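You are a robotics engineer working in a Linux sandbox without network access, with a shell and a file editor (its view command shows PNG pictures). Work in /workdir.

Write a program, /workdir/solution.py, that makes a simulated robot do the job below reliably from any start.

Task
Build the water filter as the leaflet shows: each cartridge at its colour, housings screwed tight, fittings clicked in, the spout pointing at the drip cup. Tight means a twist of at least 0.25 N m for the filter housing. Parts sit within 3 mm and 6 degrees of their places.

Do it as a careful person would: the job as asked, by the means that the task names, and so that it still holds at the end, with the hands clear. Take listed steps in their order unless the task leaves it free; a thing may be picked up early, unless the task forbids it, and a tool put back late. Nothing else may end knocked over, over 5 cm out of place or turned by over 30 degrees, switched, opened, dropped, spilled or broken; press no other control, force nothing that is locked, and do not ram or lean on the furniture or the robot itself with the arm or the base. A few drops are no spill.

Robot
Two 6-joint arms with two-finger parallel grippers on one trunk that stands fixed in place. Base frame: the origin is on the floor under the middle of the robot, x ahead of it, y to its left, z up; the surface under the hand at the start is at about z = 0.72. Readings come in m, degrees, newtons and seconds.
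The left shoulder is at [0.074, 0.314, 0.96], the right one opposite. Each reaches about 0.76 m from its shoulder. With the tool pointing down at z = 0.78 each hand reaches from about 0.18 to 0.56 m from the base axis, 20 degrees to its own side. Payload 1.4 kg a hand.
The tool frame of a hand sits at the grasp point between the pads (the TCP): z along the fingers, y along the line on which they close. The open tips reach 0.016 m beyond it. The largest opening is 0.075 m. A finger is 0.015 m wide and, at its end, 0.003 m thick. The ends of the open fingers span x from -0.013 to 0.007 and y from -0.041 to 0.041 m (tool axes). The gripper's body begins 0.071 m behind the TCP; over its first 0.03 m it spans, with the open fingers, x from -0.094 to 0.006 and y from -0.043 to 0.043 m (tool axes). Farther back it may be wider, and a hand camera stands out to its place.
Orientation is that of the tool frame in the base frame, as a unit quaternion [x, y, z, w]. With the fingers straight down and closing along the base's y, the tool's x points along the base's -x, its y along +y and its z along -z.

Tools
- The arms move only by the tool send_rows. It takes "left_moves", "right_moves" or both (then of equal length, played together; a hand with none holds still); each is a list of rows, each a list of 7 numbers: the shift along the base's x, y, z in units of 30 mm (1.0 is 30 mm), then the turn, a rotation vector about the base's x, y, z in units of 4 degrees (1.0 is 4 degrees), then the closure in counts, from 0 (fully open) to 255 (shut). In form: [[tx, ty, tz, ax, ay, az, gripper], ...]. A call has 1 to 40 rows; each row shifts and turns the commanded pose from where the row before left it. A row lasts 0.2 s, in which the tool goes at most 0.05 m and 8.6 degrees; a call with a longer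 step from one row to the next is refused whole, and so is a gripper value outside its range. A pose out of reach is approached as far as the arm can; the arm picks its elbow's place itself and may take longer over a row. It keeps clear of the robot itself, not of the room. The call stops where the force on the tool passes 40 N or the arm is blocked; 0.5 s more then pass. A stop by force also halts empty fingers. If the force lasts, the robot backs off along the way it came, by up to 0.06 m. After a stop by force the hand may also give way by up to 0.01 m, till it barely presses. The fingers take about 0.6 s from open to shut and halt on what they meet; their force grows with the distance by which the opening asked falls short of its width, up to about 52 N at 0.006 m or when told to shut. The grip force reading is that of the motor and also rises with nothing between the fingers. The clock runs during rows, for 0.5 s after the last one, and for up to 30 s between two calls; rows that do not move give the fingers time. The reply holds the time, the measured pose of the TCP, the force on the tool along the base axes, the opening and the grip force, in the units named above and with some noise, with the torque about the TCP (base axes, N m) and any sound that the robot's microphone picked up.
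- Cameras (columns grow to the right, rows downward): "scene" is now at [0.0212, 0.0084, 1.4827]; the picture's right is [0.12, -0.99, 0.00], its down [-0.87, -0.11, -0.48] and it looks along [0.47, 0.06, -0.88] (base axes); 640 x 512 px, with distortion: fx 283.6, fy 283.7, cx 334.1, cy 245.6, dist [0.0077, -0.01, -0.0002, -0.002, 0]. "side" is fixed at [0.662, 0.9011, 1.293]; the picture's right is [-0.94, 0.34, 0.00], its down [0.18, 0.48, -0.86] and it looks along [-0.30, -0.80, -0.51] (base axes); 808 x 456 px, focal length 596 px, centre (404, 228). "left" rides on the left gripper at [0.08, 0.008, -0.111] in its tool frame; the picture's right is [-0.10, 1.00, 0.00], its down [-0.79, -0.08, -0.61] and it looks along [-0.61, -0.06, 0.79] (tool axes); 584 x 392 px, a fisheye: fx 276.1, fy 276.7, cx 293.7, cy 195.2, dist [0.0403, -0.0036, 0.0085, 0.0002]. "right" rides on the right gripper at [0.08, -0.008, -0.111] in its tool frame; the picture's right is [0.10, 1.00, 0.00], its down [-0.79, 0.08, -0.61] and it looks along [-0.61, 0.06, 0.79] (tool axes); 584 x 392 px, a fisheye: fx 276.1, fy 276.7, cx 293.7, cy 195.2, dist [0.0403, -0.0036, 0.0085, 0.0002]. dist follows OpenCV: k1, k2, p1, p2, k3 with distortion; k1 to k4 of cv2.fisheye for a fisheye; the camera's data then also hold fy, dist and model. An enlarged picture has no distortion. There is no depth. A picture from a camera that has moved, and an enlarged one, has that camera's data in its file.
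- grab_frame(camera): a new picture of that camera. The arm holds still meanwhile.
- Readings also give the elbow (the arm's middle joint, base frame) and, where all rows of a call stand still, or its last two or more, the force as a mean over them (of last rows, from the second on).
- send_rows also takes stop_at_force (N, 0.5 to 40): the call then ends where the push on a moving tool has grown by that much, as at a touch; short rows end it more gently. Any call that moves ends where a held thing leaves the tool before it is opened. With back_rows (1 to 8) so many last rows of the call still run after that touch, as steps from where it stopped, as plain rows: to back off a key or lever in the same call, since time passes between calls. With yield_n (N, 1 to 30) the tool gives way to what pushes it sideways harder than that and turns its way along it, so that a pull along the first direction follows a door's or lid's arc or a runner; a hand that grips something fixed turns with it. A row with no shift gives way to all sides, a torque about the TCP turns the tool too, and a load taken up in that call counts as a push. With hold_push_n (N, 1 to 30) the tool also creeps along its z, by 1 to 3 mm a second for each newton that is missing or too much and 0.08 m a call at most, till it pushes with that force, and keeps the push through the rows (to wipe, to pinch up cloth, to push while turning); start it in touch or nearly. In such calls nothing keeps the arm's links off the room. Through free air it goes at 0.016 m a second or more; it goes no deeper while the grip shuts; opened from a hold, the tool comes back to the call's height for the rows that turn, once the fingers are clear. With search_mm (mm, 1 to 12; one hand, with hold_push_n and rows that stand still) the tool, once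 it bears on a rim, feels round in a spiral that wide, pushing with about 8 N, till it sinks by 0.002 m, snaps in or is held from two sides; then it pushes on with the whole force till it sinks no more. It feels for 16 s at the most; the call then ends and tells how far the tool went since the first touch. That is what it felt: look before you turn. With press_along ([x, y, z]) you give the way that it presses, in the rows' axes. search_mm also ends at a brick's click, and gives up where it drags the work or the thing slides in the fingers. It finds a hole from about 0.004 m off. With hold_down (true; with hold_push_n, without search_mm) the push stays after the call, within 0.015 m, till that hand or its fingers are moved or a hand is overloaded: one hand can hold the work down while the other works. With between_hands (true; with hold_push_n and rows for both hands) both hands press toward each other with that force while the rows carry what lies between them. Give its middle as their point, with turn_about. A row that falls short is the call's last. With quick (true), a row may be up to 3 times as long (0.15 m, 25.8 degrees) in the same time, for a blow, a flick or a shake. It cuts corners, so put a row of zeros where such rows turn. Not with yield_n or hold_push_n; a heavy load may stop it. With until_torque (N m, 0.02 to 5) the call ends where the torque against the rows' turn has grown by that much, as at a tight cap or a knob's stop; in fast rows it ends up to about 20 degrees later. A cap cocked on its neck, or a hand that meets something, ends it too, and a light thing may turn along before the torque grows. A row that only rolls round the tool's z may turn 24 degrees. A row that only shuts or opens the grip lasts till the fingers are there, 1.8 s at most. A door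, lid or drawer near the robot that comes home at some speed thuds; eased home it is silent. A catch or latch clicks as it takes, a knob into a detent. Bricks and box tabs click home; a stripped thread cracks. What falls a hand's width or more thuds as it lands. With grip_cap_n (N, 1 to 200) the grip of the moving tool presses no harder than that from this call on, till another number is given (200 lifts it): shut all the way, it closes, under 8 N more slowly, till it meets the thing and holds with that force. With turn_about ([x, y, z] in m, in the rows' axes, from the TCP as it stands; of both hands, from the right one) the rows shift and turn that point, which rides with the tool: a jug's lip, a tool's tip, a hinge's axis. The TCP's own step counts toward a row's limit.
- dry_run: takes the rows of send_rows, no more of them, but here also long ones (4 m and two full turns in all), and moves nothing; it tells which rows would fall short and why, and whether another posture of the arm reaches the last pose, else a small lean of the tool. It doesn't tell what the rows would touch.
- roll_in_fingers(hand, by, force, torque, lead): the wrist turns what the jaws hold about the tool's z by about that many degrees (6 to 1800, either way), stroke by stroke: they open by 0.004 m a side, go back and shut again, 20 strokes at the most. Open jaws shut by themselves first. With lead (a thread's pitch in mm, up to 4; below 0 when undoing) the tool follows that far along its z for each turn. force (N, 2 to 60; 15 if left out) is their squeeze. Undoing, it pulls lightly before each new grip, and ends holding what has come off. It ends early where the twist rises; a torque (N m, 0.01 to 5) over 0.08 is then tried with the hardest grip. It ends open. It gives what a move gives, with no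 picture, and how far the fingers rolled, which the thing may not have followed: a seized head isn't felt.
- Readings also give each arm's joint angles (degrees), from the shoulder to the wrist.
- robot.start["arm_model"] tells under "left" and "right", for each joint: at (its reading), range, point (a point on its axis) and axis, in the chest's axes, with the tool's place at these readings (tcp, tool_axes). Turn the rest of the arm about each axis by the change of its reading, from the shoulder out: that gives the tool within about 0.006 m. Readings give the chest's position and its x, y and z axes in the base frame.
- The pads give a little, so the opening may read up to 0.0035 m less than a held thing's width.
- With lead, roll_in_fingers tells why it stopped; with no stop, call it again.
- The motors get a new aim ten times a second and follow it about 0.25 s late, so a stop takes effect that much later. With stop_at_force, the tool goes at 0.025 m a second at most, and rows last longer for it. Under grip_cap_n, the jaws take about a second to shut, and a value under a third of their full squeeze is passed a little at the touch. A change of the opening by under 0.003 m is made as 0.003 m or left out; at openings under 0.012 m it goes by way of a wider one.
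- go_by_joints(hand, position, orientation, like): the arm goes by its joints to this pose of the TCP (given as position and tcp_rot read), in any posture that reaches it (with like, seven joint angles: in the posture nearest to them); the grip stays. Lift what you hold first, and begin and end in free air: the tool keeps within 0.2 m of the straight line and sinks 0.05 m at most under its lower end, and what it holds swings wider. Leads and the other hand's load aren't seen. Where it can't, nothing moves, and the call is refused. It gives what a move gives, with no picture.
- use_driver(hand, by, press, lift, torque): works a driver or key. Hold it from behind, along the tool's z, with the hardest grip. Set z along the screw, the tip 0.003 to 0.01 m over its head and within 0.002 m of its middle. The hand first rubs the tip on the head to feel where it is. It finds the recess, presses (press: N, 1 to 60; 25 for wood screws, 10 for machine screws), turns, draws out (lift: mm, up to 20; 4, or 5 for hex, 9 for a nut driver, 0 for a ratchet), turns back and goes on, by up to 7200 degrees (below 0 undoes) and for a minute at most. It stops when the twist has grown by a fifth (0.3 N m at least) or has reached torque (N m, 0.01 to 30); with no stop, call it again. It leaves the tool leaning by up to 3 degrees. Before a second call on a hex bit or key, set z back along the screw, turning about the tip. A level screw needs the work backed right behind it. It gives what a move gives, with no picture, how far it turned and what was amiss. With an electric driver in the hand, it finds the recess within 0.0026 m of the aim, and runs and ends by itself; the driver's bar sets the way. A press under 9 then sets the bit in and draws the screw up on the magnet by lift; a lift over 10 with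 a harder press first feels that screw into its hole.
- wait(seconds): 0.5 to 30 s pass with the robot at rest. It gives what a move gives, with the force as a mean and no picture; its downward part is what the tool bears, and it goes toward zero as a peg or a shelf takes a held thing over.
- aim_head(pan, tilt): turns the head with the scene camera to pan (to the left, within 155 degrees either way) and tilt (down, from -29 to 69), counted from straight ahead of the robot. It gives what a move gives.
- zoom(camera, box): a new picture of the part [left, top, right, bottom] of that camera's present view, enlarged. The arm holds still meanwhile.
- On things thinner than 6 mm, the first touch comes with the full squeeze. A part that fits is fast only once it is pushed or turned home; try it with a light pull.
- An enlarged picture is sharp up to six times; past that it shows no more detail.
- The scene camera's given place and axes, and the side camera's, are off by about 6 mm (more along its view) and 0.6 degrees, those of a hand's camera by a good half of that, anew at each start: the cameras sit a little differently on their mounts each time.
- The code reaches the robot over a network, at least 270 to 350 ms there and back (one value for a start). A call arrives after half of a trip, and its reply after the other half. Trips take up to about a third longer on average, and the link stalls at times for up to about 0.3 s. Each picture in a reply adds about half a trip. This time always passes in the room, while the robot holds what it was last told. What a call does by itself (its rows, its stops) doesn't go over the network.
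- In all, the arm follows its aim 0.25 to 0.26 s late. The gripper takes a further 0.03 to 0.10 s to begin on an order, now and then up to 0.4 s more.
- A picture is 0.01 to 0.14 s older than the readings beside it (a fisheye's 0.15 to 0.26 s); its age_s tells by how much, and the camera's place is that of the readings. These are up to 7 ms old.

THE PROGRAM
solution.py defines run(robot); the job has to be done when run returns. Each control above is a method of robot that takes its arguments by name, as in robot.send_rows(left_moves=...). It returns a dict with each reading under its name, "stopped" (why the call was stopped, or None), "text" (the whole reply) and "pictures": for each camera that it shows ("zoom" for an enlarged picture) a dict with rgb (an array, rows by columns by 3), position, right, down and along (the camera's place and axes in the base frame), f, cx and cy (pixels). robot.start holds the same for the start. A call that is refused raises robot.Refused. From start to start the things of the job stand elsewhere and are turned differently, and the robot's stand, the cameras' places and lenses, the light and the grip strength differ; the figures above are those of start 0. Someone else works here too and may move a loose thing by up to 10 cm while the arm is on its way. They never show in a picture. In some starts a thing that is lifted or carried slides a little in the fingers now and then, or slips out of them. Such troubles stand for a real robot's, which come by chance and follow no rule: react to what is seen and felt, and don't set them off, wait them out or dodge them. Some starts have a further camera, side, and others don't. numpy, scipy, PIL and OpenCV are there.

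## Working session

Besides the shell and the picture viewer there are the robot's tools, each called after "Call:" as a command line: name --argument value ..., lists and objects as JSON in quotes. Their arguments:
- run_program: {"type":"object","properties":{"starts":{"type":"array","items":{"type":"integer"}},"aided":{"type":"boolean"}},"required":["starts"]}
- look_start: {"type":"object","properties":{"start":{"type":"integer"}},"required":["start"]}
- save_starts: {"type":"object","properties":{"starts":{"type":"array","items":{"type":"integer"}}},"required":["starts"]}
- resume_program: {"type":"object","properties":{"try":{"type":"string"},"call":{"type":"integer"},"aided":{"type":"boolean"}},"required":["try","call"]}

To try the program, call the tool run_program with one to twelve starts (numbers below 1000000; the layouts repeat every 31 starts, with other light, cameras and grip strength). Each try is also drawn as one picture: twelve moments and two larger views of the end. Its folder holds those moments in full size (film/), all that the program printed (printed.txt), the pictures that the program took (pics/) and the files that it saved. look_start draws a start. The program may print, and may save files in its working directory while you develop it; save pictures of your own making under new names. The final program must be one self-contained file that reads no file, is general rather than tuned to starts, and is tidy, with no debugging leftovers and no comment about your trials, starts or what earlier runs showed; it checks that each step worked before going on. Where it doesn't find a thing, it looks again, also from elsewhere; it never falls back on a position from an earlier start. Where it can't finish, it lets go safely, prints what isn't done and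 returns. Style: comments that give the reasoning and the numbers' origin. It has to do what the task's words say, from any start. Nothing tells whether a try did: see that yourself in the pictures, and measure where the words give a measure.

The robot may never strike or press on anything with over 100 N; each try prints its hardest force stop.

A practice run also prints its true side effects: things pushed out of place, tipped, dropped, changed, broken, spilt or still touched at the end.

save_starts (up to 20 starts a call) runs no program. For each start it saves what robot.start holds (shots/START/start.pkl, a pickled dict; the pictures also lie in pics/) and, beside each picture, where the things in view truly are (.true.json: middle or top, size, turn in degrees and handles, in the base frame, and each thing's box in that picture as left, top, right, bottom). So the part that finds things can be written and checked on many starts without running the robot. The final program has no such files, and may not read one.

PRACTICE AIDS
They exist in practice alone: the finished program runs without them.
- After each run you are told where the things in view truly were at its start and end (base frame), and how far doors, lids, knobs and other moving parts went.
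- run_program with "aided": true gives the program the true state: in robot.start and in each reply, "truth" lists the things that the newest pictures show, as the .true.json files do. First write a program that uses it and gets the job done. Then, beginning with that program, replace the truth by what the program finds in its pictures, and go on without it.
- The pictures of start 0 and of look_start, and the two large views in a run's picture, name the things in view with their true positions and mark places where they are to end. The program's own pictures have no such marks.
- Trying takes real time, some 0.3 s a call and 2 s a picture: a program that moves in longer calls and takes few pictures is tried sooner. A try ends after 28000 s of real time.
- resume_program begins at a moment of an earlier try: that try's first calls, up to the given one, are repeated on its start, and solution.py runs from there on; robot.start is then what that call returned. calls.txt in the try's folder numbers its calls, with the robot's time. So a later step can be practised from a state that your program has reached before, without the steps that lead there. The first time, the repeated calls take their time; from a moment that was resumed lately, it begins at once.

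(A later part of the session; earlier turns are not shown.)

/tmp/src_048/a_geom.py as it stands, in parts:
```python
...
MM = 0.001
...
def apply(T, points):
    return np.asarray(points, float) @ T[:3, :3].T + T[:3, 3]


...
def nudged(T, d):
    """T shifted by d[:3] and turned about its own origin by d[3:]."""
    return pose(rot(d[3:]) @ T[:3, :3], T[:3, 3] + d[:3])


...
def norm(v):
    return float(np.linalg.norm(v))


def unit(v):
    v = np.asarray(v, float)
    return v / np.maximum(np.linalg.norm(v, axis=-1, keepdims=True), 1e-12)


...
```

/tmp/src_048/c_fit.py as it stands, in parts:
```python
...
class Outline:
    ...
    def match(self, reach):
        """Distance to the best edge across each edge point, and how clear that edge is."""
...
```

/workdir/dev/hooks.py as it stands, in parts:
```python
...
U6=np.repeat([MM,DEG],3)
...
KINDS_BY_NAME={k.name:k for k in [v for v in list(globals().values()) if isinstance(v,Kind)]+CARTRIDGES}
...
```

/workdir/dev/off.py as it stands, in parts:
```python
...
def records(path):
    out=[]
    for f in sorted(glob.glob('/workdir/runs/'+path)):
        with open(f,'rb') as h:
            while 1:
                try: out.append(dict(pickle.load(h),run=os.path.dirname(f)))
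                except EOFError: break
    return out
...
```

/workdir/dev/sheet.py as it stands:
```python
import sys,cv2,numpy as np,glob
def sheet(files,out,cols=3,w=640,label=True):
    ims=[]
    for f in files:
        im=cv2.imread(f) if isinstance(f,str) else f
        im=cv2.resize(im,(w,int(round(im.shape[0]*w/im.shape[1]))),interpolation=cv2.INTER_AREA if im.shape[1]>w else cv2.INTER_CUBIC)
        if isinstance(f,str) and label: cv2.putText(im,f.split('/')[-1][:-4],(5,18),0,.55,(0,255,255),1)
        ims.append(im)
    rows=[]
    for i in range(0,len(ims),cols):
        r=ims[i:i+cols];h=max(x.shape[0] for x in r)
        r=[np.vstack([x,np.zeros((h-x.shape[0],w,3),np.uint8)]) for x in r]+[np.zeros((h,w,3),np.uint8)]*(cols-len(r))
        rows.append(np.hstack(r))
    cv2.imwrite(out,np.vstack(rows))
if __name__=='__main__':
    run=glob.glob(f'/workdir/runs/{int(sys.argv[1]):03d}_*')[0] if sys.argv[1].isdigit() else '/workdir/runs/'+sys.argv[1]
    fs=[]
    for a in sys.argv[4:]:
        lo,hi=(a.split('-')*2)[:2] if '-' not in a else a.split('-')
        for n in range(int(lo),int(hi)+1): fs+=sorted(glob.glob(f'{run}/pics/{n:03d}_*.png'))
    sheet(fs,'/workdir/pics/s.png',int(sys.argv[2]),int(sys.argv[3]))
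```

View /workdir/pics/s.png

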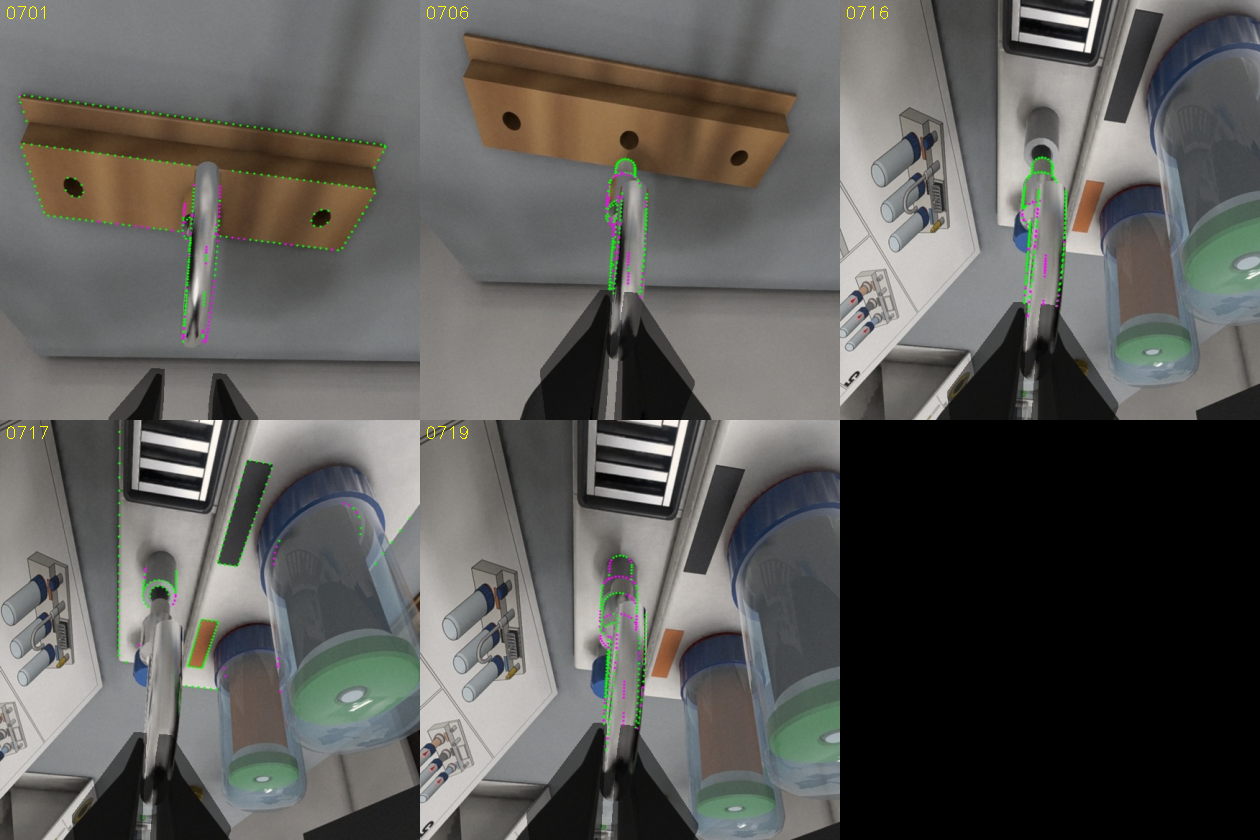

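```bash
cd /workdir && cat > dev/x48.py <<'E'
from off import *
import itertools,re
np.set_printoptions(precision=1,suppress=True,linewidth=150)
tot={}
for run in sorted(glob.glob('/workdir/runs/04[78]_start*')+glob.glob('/workdir/runs/052_start*')):
    name=os.path.basename(run)
    notes={}
    for l in open(run+'/notes.txt'):
        m=re.match(r'#(\d+) \d+s held sup ([\d.]+) n (\d+).*\[(.*)\]',l)
        if m: notes[int(m[1])]=(float(m[2]),int(m[3]),np.array(m[4].split(),float))
    grips=[int(re.match(r'#(\d+)',l)[1]) for l in open(run+'/notes.txt') if ' grip ' in l[:22]]
    ats=[int(re.match(r'#(\d+)',l)[1]) for l in open(run+'/notes.txt') if ' at ' in l[:22] or ' hook ' in l[:22]]
    rs={r['call']:r for r in records(name+'/fits.pkl') if r['who']=='see_held'}
    for call,r in rs.items():
        if call not in notes or r['kind']=='seal ring': continue
        sup,n,d=notes[call];shape=KINDS_BY_NAME[r['kind']].shape
        T1=nudged(r['T0'],d*U6)
        g=max(x for x in grips if x<call);touched=any(g<a<=call for a in ats)
        c=apply(r['T0'],shape.centre);e=(apply(T1,shape.centre)-c)/MM;ray=unit(c-r['viewT'][:3,3])
        tot[r['kind']]=tot.get(r['kind'],0)+1
        if norm(e)>(5.5 if r['kind']=='spout' else 4) and not touched: print(name[2:],call,call-g,r['kind'][:8],sup,n,'h %.1f z %.1f along %.1f across %.1f rot %.1f'%(norm(e[:2]),e[2],e@ray,norm(e-ray*(e@ray)),norm(d[3:])))
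print(tot)
E
cd dev && python3 x48.py | sort -k4,4 | cut -c1-100
```

```text
{'sediment cartridge': 145, 'carbon cartridge': 144, 'ceramic cartridge': 148, 'spacer disc': 439, '
8_start36 194 4 carbon c 0.94 120 h 0.5 z -4.8 along 1.1 across 4.7 rot 0.4
7_start31 161 2 ceramic  0.94 127 h 2.6 z -14.5 along 1.3 across 14.7 rot 2.3
8_start70 206 2 ceramic  0.85 108 h 5.3 z -21.8 along 0.8 across 22.4 rot 2.9
2_start133 569 2 drip gri 0.73 108 h 9.8 z 0.2 along 2.2 across 9.6 rot 3.5
2_start133 571 4 drip gri 0.76 111 h 9.3 z -0.1 along -2.2 across 9.0 rot 0.9
2_start167 598 2 drip gri 0.71 84 h 3.8 z -6.3 along -2.6 across 6.9 rot 12.8
2_start58 569 2 drip cup 0.71 121 h 6.3 z -5.6 along 7.8 across 3.2 rot 12.6
2_start58 572 5 drip cup 0.77 127 h 4.7 z -1.0 along -0.7 across 4.8 rot 2.3
2_start59 597 5 drip cup 0.76 152 h 2.1 z -7.4 along 4.2 across 6.4 rot 0.9
2_start64 596 5 drip cup 0.96 126 h 0.3 z -4.3 along 2.3 across 3.7 rot 0.5
2_start68 600 2 drip gri 0.66 125 h 10.0 z -1.0 along -1.1 across 10.0 rot 3.5
2_start68 602 4 drip gri 0.72 116 h 9.4 z 0.4 along 0.5 across 9.4 rot 1.2
2_start69 589 2 drip cup 0.75 116 h 4.7 z -4.9 along 6.2 across 2.7 rot 3.3
7_start102 538 2 drip cup 0.68 120 h 2.5 z -3.4 along 4.0 across 1.3 rot 1.8
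7_start102 582 2 drip gri 0.57 154 h 7.6 z -0.5 along -6.3 across 4.4 rot 0.9
7_start102 585 5 drip gri 0.68 138 h 3.9 z 5.5 along -5.8 across 3.3 rot 4.7
7_start116 628 2 drip gri 0.7 101 h 10.0 z -1.4 along 3.5 across 9.5 rot 2.8
7_start116 631 5 drip gri 0.75 110 h 9.4 z -0.1 along -2.0 across 9.2 rot 1.7
7_start136 589 5 drip cup 0.84 135 h 0.4 z -5.3 along 2.0 across 4.9 rot 0.5
7_start136 618 10 drip gri 0.92 85 h 3.2 z -8.4 along -1.6 across 8.9 rot 14.6
7_start31 585 2 drip cup 0.77 115 h 5.7 z -6.1 along 7.8 across 3.0 rot 3.9
7_start31 588 5 drip cup 0.75 116 h 1.7 z 6.4 along -6.5 across 1.1 rot 1.9
7_start33 645 4 drip gri 0.55 159 h 3.0 z -3.7 along 0.0 across 4.7 rot 1.5
7_start38 648 2 drip cup 0.7 112 h 3.1 z -3.9 along 4.7 across 1.7 rot 4.6
8_start110 672 4 drip gri 0.6 154 h 2.6 z -4.8 along 0.8 across 5.4 rot 1.1
8_start32 558 5 drip cup 0.9 125 h 0.2 z -7.2 along 5.2 across 4.9 rot 1.1
8_start32 588 2 drip cup 0.99 124 h 9.5 z 4.4 along -10.3 across 2.1 rot 0.9
8_start45 651 5 drip cup 0.93 123 h 0.3 z -4.8 along 2.8 across 3.9 rot 0.5
7_start116 481 2 housing 0.76 102 h 25.5 z -1.5 along -15.1 across 20.7 rot 1.5
7_start116 482 3 housing 0.77 102 h 25.4 z -1.6 along -14.9 across 20.6 rot 1.4
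7_start116 484 5 housing 0.51 124 h 14.0 z -6.5 along -4.0 across 14.9 rot 6.6
7_start116 497 2 housing 0.91 103 h 2.9 z -5.5 along 6.2 across 0.2 rot 4.0
7_start136 373 2 housing 1.02 123 h 2.2 z -4.4 along -2.3 across 4.3 rot 1.1
7_start37 300 5 housing 0.94 109 h 0.9 z -4.6 along -2.6 across 3.9 rot 0.2
7_start38 571 5 housing 1.07 119 h 1.6 z -5.9 along -0.1 across 6.1 rot 2.1
7_start44 464 2 housing 0.53 144 h 4.9 z -7.0 along 8.3 across 1.8 rot 0.8
7_start44 500 2 housing 0.52 136 h 3.2 z -5.8 along 6.0 across 2.7 rot 1.4
8_start110 462 5 housing 0.93 109 h 4.3 z -1.1 along 3.4 across 2.8 rot 2.1
8_start53 417 5 housing 0.99 122 h 1.4 z -5.4 along 0.2 across 5.6 rot 1.4
8_start81 526 10 housing 1.07 121 h 0.4 z -6.4 along -1.4 across 6.3 rot 1.4
2_start64 638 2 inlet ni 0.9 78 h 1.3 z -4.3 along 4.1 across 1.9 rot 8.1
8_start45 719 2 inlet ni 0.69 26 h 8.8 z 2.1 along -9.0 across 0.8 rot 5.3
8_start81 856 2 inlet ni 0.53 36 h 3.0 z -2.9 along -2.1 across 3.6 rot 9.4
7_start60 334 2 knob 0.91 58 h 2.7 z 9.0 along -9.4 across 0.3 rot 1.2
8_start46 719 5 knob 0.94 67 h 1.4 z -3.8 along 4.1 across 0.3 rot 0.9
2_start59 291 9 spacer d 0.85 72 h 1.5 z -4.8 along -0.8 across 5.0 rot 0.9
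7_start41 272 5 spacer d 0.89 76 h 0.6 z -4.3 along 1.4 across 4.1 rot 2.7
2_start133 706 2 spout 0.88 131 h 8.9 z -13.1 along 15.6 across 2.9 rot 1.6
2_start167 752 1 spout 1.02 45 h 15.4 z -4.9 along 8.3 across 13.8 rot 10.1
2_start59 778 5 spout 0.83 111 h 4.8 z 4.8 along -6.5 across 1.9 rot 1.2
2_start62 749 11 spout 0.94 110 h 4.9 z 4.6 along -6.4 across 1.9 rot 2.0
2_start66 787 2 spout 1.01 120 h 0.9 z -6.4 along 3.7 across 5.3 rot 1.4
2_start69 751 5 spout 1.0 113 h 4.2 z 3.9 along -5.4 across 1.8 rot 1.5
7_start109 748 1 spout 0.79 94 h 11.0 z -5.1 along 12.1 across 1.1 rot 3.3
7_start60 808 10 spout 1.02 111 h 4.1 z 4.0 along -5.5 across 1.7 rot 1.2
8_start104 725 4 spout 1.0 95 h 5.4 z 8.4 along -9.7 across 2.3 rot 1.8
8_start110 802 8 spout 0.99 112 h 4.7 z 4.4 along -6.2 across 1.8 rot 1.3
8_start46 764 4 spout 0.94 111 h 4.6 z 4.5 along -6.2 across 1.8 rot 1.6
8_start53 728 5 spout 0.99 112 h 3.9 z 4.1 along -5.3 across 1.8 rot 1.1
```

```bash
cd /workdir; cat exp.py; wc -l src/*; cat src/i_hands.py
```

```text
LIMIT=85
SAVE_VIEWS=True
TEST={55:NIPPLE,58:HOUSING,59:GRID}
_pick=Hands.pick
def _pk(self,arm,thing,*a):
    _pick(self,arm,thing,*a)
    if TEST.get(START) is thing.kind:
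        del TEST[START];arm.clung=2;raise Trouble('TEST by touch')
Hands.pick=_pk
   107 src/a_geom.py
    96 src/b_kin.py
   362 src/c_fit.py
   310 src/d_shapes.py
   336 src/e_arm.py
   217 src/f_world.py
   189 src/g_find.py
   137 src/h_plan.py
   295 src/i_hands.py
   184 src/j_survey.py
   481 src/k_job.py
  2714 total
from h_plan import *

# ----------------------------------------------------------------------------------------------
# Moving, looking, picking up and putting down
# ----------------------------------------------------------------------------------------------


def done(stopped):
    if stopped:
        raise Trouble(stopped)


def waiting_posture(arm):
    return arm.joints_for(pose(attitude(0, 25 * DEG), [0.25, 0.3 * SIDE[arm.hand], 1.03]))


def disc_round(point, radius):
    return point + radius * np.array([X, -X, Y, -Y])


class Hands:
    def __init__(self, robot):
        self.arms = {hand: Arm(robot, hand) for hand in SIDE}
        self.world = World()
        self.planner = Planner(self.world, self.arms.values())
        self.draw = np.random.default_rng(3)
        self.base = None
        self.active = None      # the arm that is not in its waiting posture
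        self.source = None      # the pose and the holder that the held thing was taken from
        self.clear = 0.0        # the height to which its TCP must rise before it may go elsewhere

    # ---- moving

    def go(self, arm, q, speed=0.2):
        if self.active is not arm:
            if self.active:
                self.park(self.active)
            arm.agree()
        self.active, self.clear = arm, 0.0
        legs = self.world.route(arm, q) if joint_room(q) > 0 else None
        if legs is None:
            note("noway", joint_room(q) / DEG, self.world.ease(arm, np.array([arm.q, q]), arm.opening).min(1), q / DEG, arm.q / DEG)
            raise Trouble("no free way")
        for leg in legs:
            done(arm.follow([leg], speed))

    def park(self, arm):
        self.go(arm, waiting_posture(arm))
        self.active = None

    def settle(self, arm, T, point, tolerance):
        """Lands at a pose in free air, until a point of the tool frame is where that pose puts it."""
        for landing in range(4):
            if landing == 3:
                arm.agree()
            done(arm.land(T))
            miss = apply(arm.tcp, point) - apply(T, point)
            note("land", miss / MM)
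            if norm(miss * [1, 1, 0.6]) < tolerance:
                break
            if norm(miss) > 12 * MM:
                self.bump(arm)

    def bump(self, arm):
        """The arm is held up by something, so the loose things next to it may have been pushed."""
        centres = balls(arm, arm.q[None], arm.opening)[1][0]
        for thing in self.world.others(arm.held):
            if thing.kind.grips and thing.loose and (self.world.distances(centres, [thing]) - RADII).min() < 12 * MM:
                thing.lost = True
                if thing.holder:
                    thing.holder.lost = True
        raise Trouble("something is in the way")

    def lift(self, arm, rise):
        way = Z if arm.held else upward(arm.tcp)
        while joint_room(arm.joints_for(shifted(arm.tcp, way * rise))) < 0 < rise:
            rise -= 5 * MM
        if rise > 0:
            done(arm.ease_to(shifted(arm.tcp, way * rise), 6 * MM))

    def hover(self, arm, T, rise, opening):
        """Goes to `rise` above a pose that lies among things, and sets the fingers for it."""
        self.go(arm, arm.joints_for(shifted(T, upward(T) * rise)))
        arm.width = opening - SPARE
        arm.grip(opening)
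        self.clear = arm.tcp[2, 3]

    def rise_clear(self, arm):
        if self.clear:
            self.lift(arm, self.clear - arm.tcp[2, 3])
        self.clear = 0.0

    # ---- looking

    def shoot(self, arm, points):
        view = arm.shoot(points)
        if arm.held:
            arm.held.T = view.T @ inv(arm.mount) @ arm.in_hand
        return view

    def frame(self, arm, thing, *more):
        """A picture that takes in a thing and more points."""
        if arm.held:
            arm.held.T = arm.tcp @ arm.in_hand
        return self.shoot(arm, np.vstack([thing.centre + 1.2 * (thing.corners - thing.centre), *more]))

    def viewpoints(self, arm, point, near, far, count):
        """Free postures, high over the table, from which the camera sees a point beside the fingers."""
        n, uniform = 4000, self.draw.uniform
        R = attitude(heading(point - waist(arm.hand)) + uniform(-80, 80, n) * DEG, uniform(-15, 50, n) * DEG,
                     uniform(-70, 70, n) * DEG)
        ray = unit(np.stack([uniform(-0.55, 0.55, n), uniform(-0.85, -0.28, n), np.ones(n)], 1))
        T = poses(R, point - np.einsum("nij,nj->ni", R, apply(arm.mount, ray * uniform(near, far, (n, 1)))))
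        q = arm.joints_for(T[T[:, 2, 3] > 0.91])
        q = q[joint_room(q) > 6 * DEG][:3 * count]
        return q[self.world.ease(arm, q, arm.opening).min(1) > 3][:count] if len(q) else q

    def look_from_elsewhere(self, point, radius, near=0.22, far=0.36):
        """The arm and a picture of the surroundings of a point, from a new side."""
        arms = sorted(self.arms.values(), key=lambda a: norm(point - waist(a.hand)) - 0.15 * (a is self.active))
        for arm in arms:
            for q in self.viewpoints(arm, point, near, far, 3)[:1]:
                self.go(arm, q)
                return arm, self.shoot(arm, disc_round(point, radius))
        raise Trouble("no place to look from")

    def locate(self, view, thing, cov, T=None):
        """Fits a thing in a view, leaving out the edges that other things hide."""
        cover([view], self.world.others(thing))
        T = thing.T if T is None else T
        found = fit(view, thing.shape, T, cov)
        for wider in (1.5, 2.5):
            if found.support < 0.7:
                found = max(found, fit(view, thing.shape, T, cov * wider ** 2), key=lambda f: f.support)
        return found

    def see_holder(self, arm, view, holder):
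        """Places the base or the block, and what rides on it, as this hand sees it now. Returns a
        function that gives the covariance of that at any point."""
        place = holder.T[:3, 3]
        level = pose(spin(2, heading(holder.T[:3, 0])), [*place[:2], TABLE]) @ holder.kind.rests[0]
        found = self.locate(view, holder, arm.doubt(place) + spread([2 * MM, 2 * MM, MM], [0, 0, DEG]), level)
        note(holder.kind.name, found, holder.T)
        if found.support < 0.4 and found.count > 60:
            holder.lost = True
            raise Trouble("the %s is not where it was" % holder.kind.name)
        if found.support > 0.4:
            self.world.move(holder, found.T)
        return lambda point: about(point, place) @ found.cov @ about(point, place).T

    def see_loose(self, arm, view, thing):
        """Places a thing that is not held as this hand sees it now. Returns how much too high it looks."""
        place = thing.T[:3, 3]
        if thing.kind is SPOUT and thing.holder:    # its mirror finish shows its turn, but not its place
            cov = self.see_holder(arm, view, thing.holder)(place) + spread(0.3 * MM, np.array([0.7, 0.7, 4]) * DEG)
        else:
            cov = arm.doubt(place) + about_centre(thing.shape, thing.T, [4, 4, 1], [1.5, 1.5, 4])
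        found, *flipped = (self.locate(view, thing, cov, T) for T in both_ways(thing.kind, thing.T))
        note("loose", found, thing.T, colour_match(view, thing.shape, found.T), [round(f.support, 2) for f in flipped])
        if flipped and flipped[0].support > max(found.support + 0.1, 0.7):
            thing.T = rested(thing.kind, flipped[0].T)
            raise Trouble("it lies the other way round")
        plain = found.support > 0.85 and found.count > 60       # then neither shade nor a long way counts
        score = found.support * colour_match(view, thing.shape, found.T) ** 0.5
        way = norm(apply(found.T, thing.shape.centre) - thing.centre)
        if not plain and (found.support < 0.45 or score < 0.38 or way > 16 * MM):
            thing.lost = True
            raise Trouble("it is not where it was")
        thing.T = rested(thing.kind, found.T)
        return apply(found.T, thing.shape.centre) - thing.centre

    def see_held(self, arm, fresh=False, bend=1):
        """Measures how the thing sits in the fingers. It is believed to have slid or tipped between the pads
        only where that suits the picture clearly better, unless it is freshly taken from a loose place.
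        bend: by how many degrees it may have turned out of the plane of the pads."""
        thing, view = arm.held, self.frame(arm, arm.held)
        tcp = view.T @ inv(arm.mount)
        M = about(thing.T[:3, 3], apply(tcp, TIP)) @ np.kron(np.eye(2), tcp[:3, :3])
        cov = M @ spread(np.array([3, 0.7, 3]) * MM, np.array([bend, 4, 1]) * DEG) @ M.T
        found, steady = self.locate(view, thing, cov), self.locate(view, thing, cov / 25)
        if steady.support > found.support + (0.05 if fresh and thing.kind is not SPOUT else -0.06):
            found = steady
        note("held", found, thing.T)
        slid = norm(apply(found.T @ inv(thing.T), apply(tcp, TIP)) - apply(tcp, TIP))
        if found.support < 0.4 and found.count > 15 or slid > (30 if found.support > 0.8 else 15) * MM:
            raise Trouble("it is not seen in the fingers")
        thing.T, arm.in_hand = found.T, inv(tcp) @ found.T

    # ---- picking up and putting down

    def pick(self, arm, thing, grip, turn, lift):
        relative = turn @ grip.T
        goal, opening = thing.T @ relative, min(grip.width + SPARE, OPEN)
        rise = rise_for(thing, thing.T, goal)
        self.hover(arm, goal, rise, opening)
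        arm.width = grip.width
        offset = self.see_loose(arm, self.frame(arm, thing), thing)
        if not np.isfinite(self.world.stance_costs(arm, (thing.T @ relative)[None], opening, rise, True)[0]):
            raise Trouble("seen from close by, that grip has no room")
        goal = shifted(thing.T @ relative, offset)
        self.settle(arm, shifted(goal, upward(goal) * (rise - 10 * MM)), TIP, 2.5 * MM)
        for tolerance in np.array([1.6, 2.4, 3.2, 4, 4]) * MM:      # far out, each landing is a new draw
            done(arm.ease_to(goal))
            miss = norm(apply(arm.tcp, TIP) - apply(goal, TIP))
            note("down", (apply(arm.tcp, TIP) - apply(goal, TIP)) / MM)
            if not tolerance < miss < 10 * MM:
                break
        if miss > 4 * MM:
            self.bump(arm)
        arm.grip(0, grip_cap_n=thing.kind.squeeze)
        note("grip", arm.opening / MM, arm.squeeze, difference(arm.tcp, goal))
        if not max(grip.width - 4 * MM, SHUT) < arm.opening < grip.width + 3 * MM:      # the pads give by 3.5 mm
            thing.lost = True
            raise Trouble("the fingers did not close on it")
        self.source = thing.T, thing.holder
        thing.T, thing.holder = shifted(thing.T, offset), None
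        arm.hold(thing)
        self.lift(arm, lift)
        self.clear = 0.0
        self.see_held(arm, fresh=True)

    def turn_costs(self, arm, T, rise, tilt=np.eye(4), anyhow=False):
        """What it costs to put the held thing at pose T, for each of its turns. The tool may be wanted
        tilted from there. anyhow: even if the thing seems to be in the way of its own fingers."""
        thing, before, opening = arm.held, arm.held.T, min(arm.width + SPARE, OPEN)
        tcp = T @ thing.kind.turns @ inv(arm.in_hand) @ tilt
        arm.held, thing.T = None, T
        costs = self.world.stance_costs(arm, tcp, opening, rise, True)
        arm.held, thing.T = thing, before
        if anyhow and not np.isfinite(costs).any():
            return 10 + self.world.stance_costs(arm, tcp, opening, rise, True)
        return costs

    def bring(self, arm, T, rise, tilt=np.eye(4), anyhow=False):
        """Carries the held thing to `rise` above pose T. Returns the turn about its z that suits best."""
        costs = self.turn_costs(arm, T, rise, tilt, anyhow)
        if not np.isfinite(costs.min()):
            raise Trouble("it can't be put there with this grip")
        turn = arm.held.kind.turns[np.argmin(costs)]
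        self.go(arm, arm.joints_for(shifted(T @ turn @ inv(arm.in_hand) @ tilt, Z * rise)), 0.15)
        self.clear = arm.tcp[2, 3]
        return turn

    def let_go(self, arm):
        thing = arm.held
        arm.hold(None)
        thing.T = arm.tcp @ arm.in_hand
        arm.grip(min(arm.width + SPARE, OPEN))
        self.lift(arm, rise_for(thing, thing.T, arm.tcp))
        self.clear = 0.0

    def put_down(self, arm, T):
        """Leaves the held thing on the table. The aim lies 2 mm deep, so that it surely touches; not so
        for a ring, where the fingertips would."""
        thing = arm.held
        T = T @ self.bring(arm, T, 35 * MM, anyhow=True)
        self.see_held(arm)
        self.settle(arm, shifted(T @ inv(arm.in_hand), Z * 15 * MM), arm.in_hand[:3, 3], 4 * MM)
        stopped = arm.ease_to(shifted(T @ inv(arm.in_hand), Z * (1 if thing.kind is RING else -2) * MM))
        done(stopped if not arm.held or (arm.tcp @ arm.in_hand - T)[2, 3] > 4 * MM else None)
        self.let_go(arm)
        thing.T = pose(T[:3, :3], [*thing.T[:2, 3], T[2, 3]])
        self.see_loose(arm, self.frame(arm, thing), thing)

    def put_aside(self, arm):
        """Leaves the held thing wherever there is room near by, from a little higher if it has slid up
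        between the fingertips; failing that, where it came from."""
        thing = arm.held
        thing.T = arm.tcp @ arm.in_hand
        for up in (0, 4 * MM, 8 * MM):
            rests = [shifted(T, Z * up) for T in self.planner.spare_rests(thing)]
            costs = [self.turn_costs(arm, T, 35 * MM, anyhow=True).min() + 3 * norm(T[:3, 3] - thing.T[:3, 3])
                     + 4 * self.planner.whim * self.draw.random() for T in rests]
            if np.isfinite(min(costs, default=np.inf)):
                return self.put_down(arm, rests[int(np.argmin(costs))])
        self.put_down(arm, self.source[0])
        thing.holder = self.source[1]

    def put_down_by_touch(self, arm):
        """The last resort, for a thing whose place in the fingers is in doubt: tilted as it is, it is
        lowered onto a roomy spot till it touches, with more force than the joints' friction feigns."""
        thing, tcp = arm.held, arm.tcp
        below = tcp[2, 3] - apply(tcp, [TIP, *apply(arm.in_hand, thing.shape.skin[:, :3])])[:, 2].min()
        T = np.concatenate([poses(spin(2, np.arange(12) * 30 * DEG) @ tcp[:3, :3], spot + Z * (below + 25 * MM))
                            for spot in self.planner.spare_spots(self.world.above_table(thing), 6)])
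        costs = self.world.stance_costs(arm, T, arm.opening, 30 * MM, True)
        if np.isfinite(costs.min()):
            with suppress(Trouble):
                self.go(arm, arm.joints_for(T[np.argmin(costs)]), 0.1)
        if arm.held:
            down = arm.joints_for(np.array([shifted(arm.tcp, -Z * k * 0.01) for k in range(25)]))
            arm.follow(down[joint_room(down) > 0], stop_at_force=12)
        if arm.held:
            thing.lost = True
            self.let_go(arm)
```

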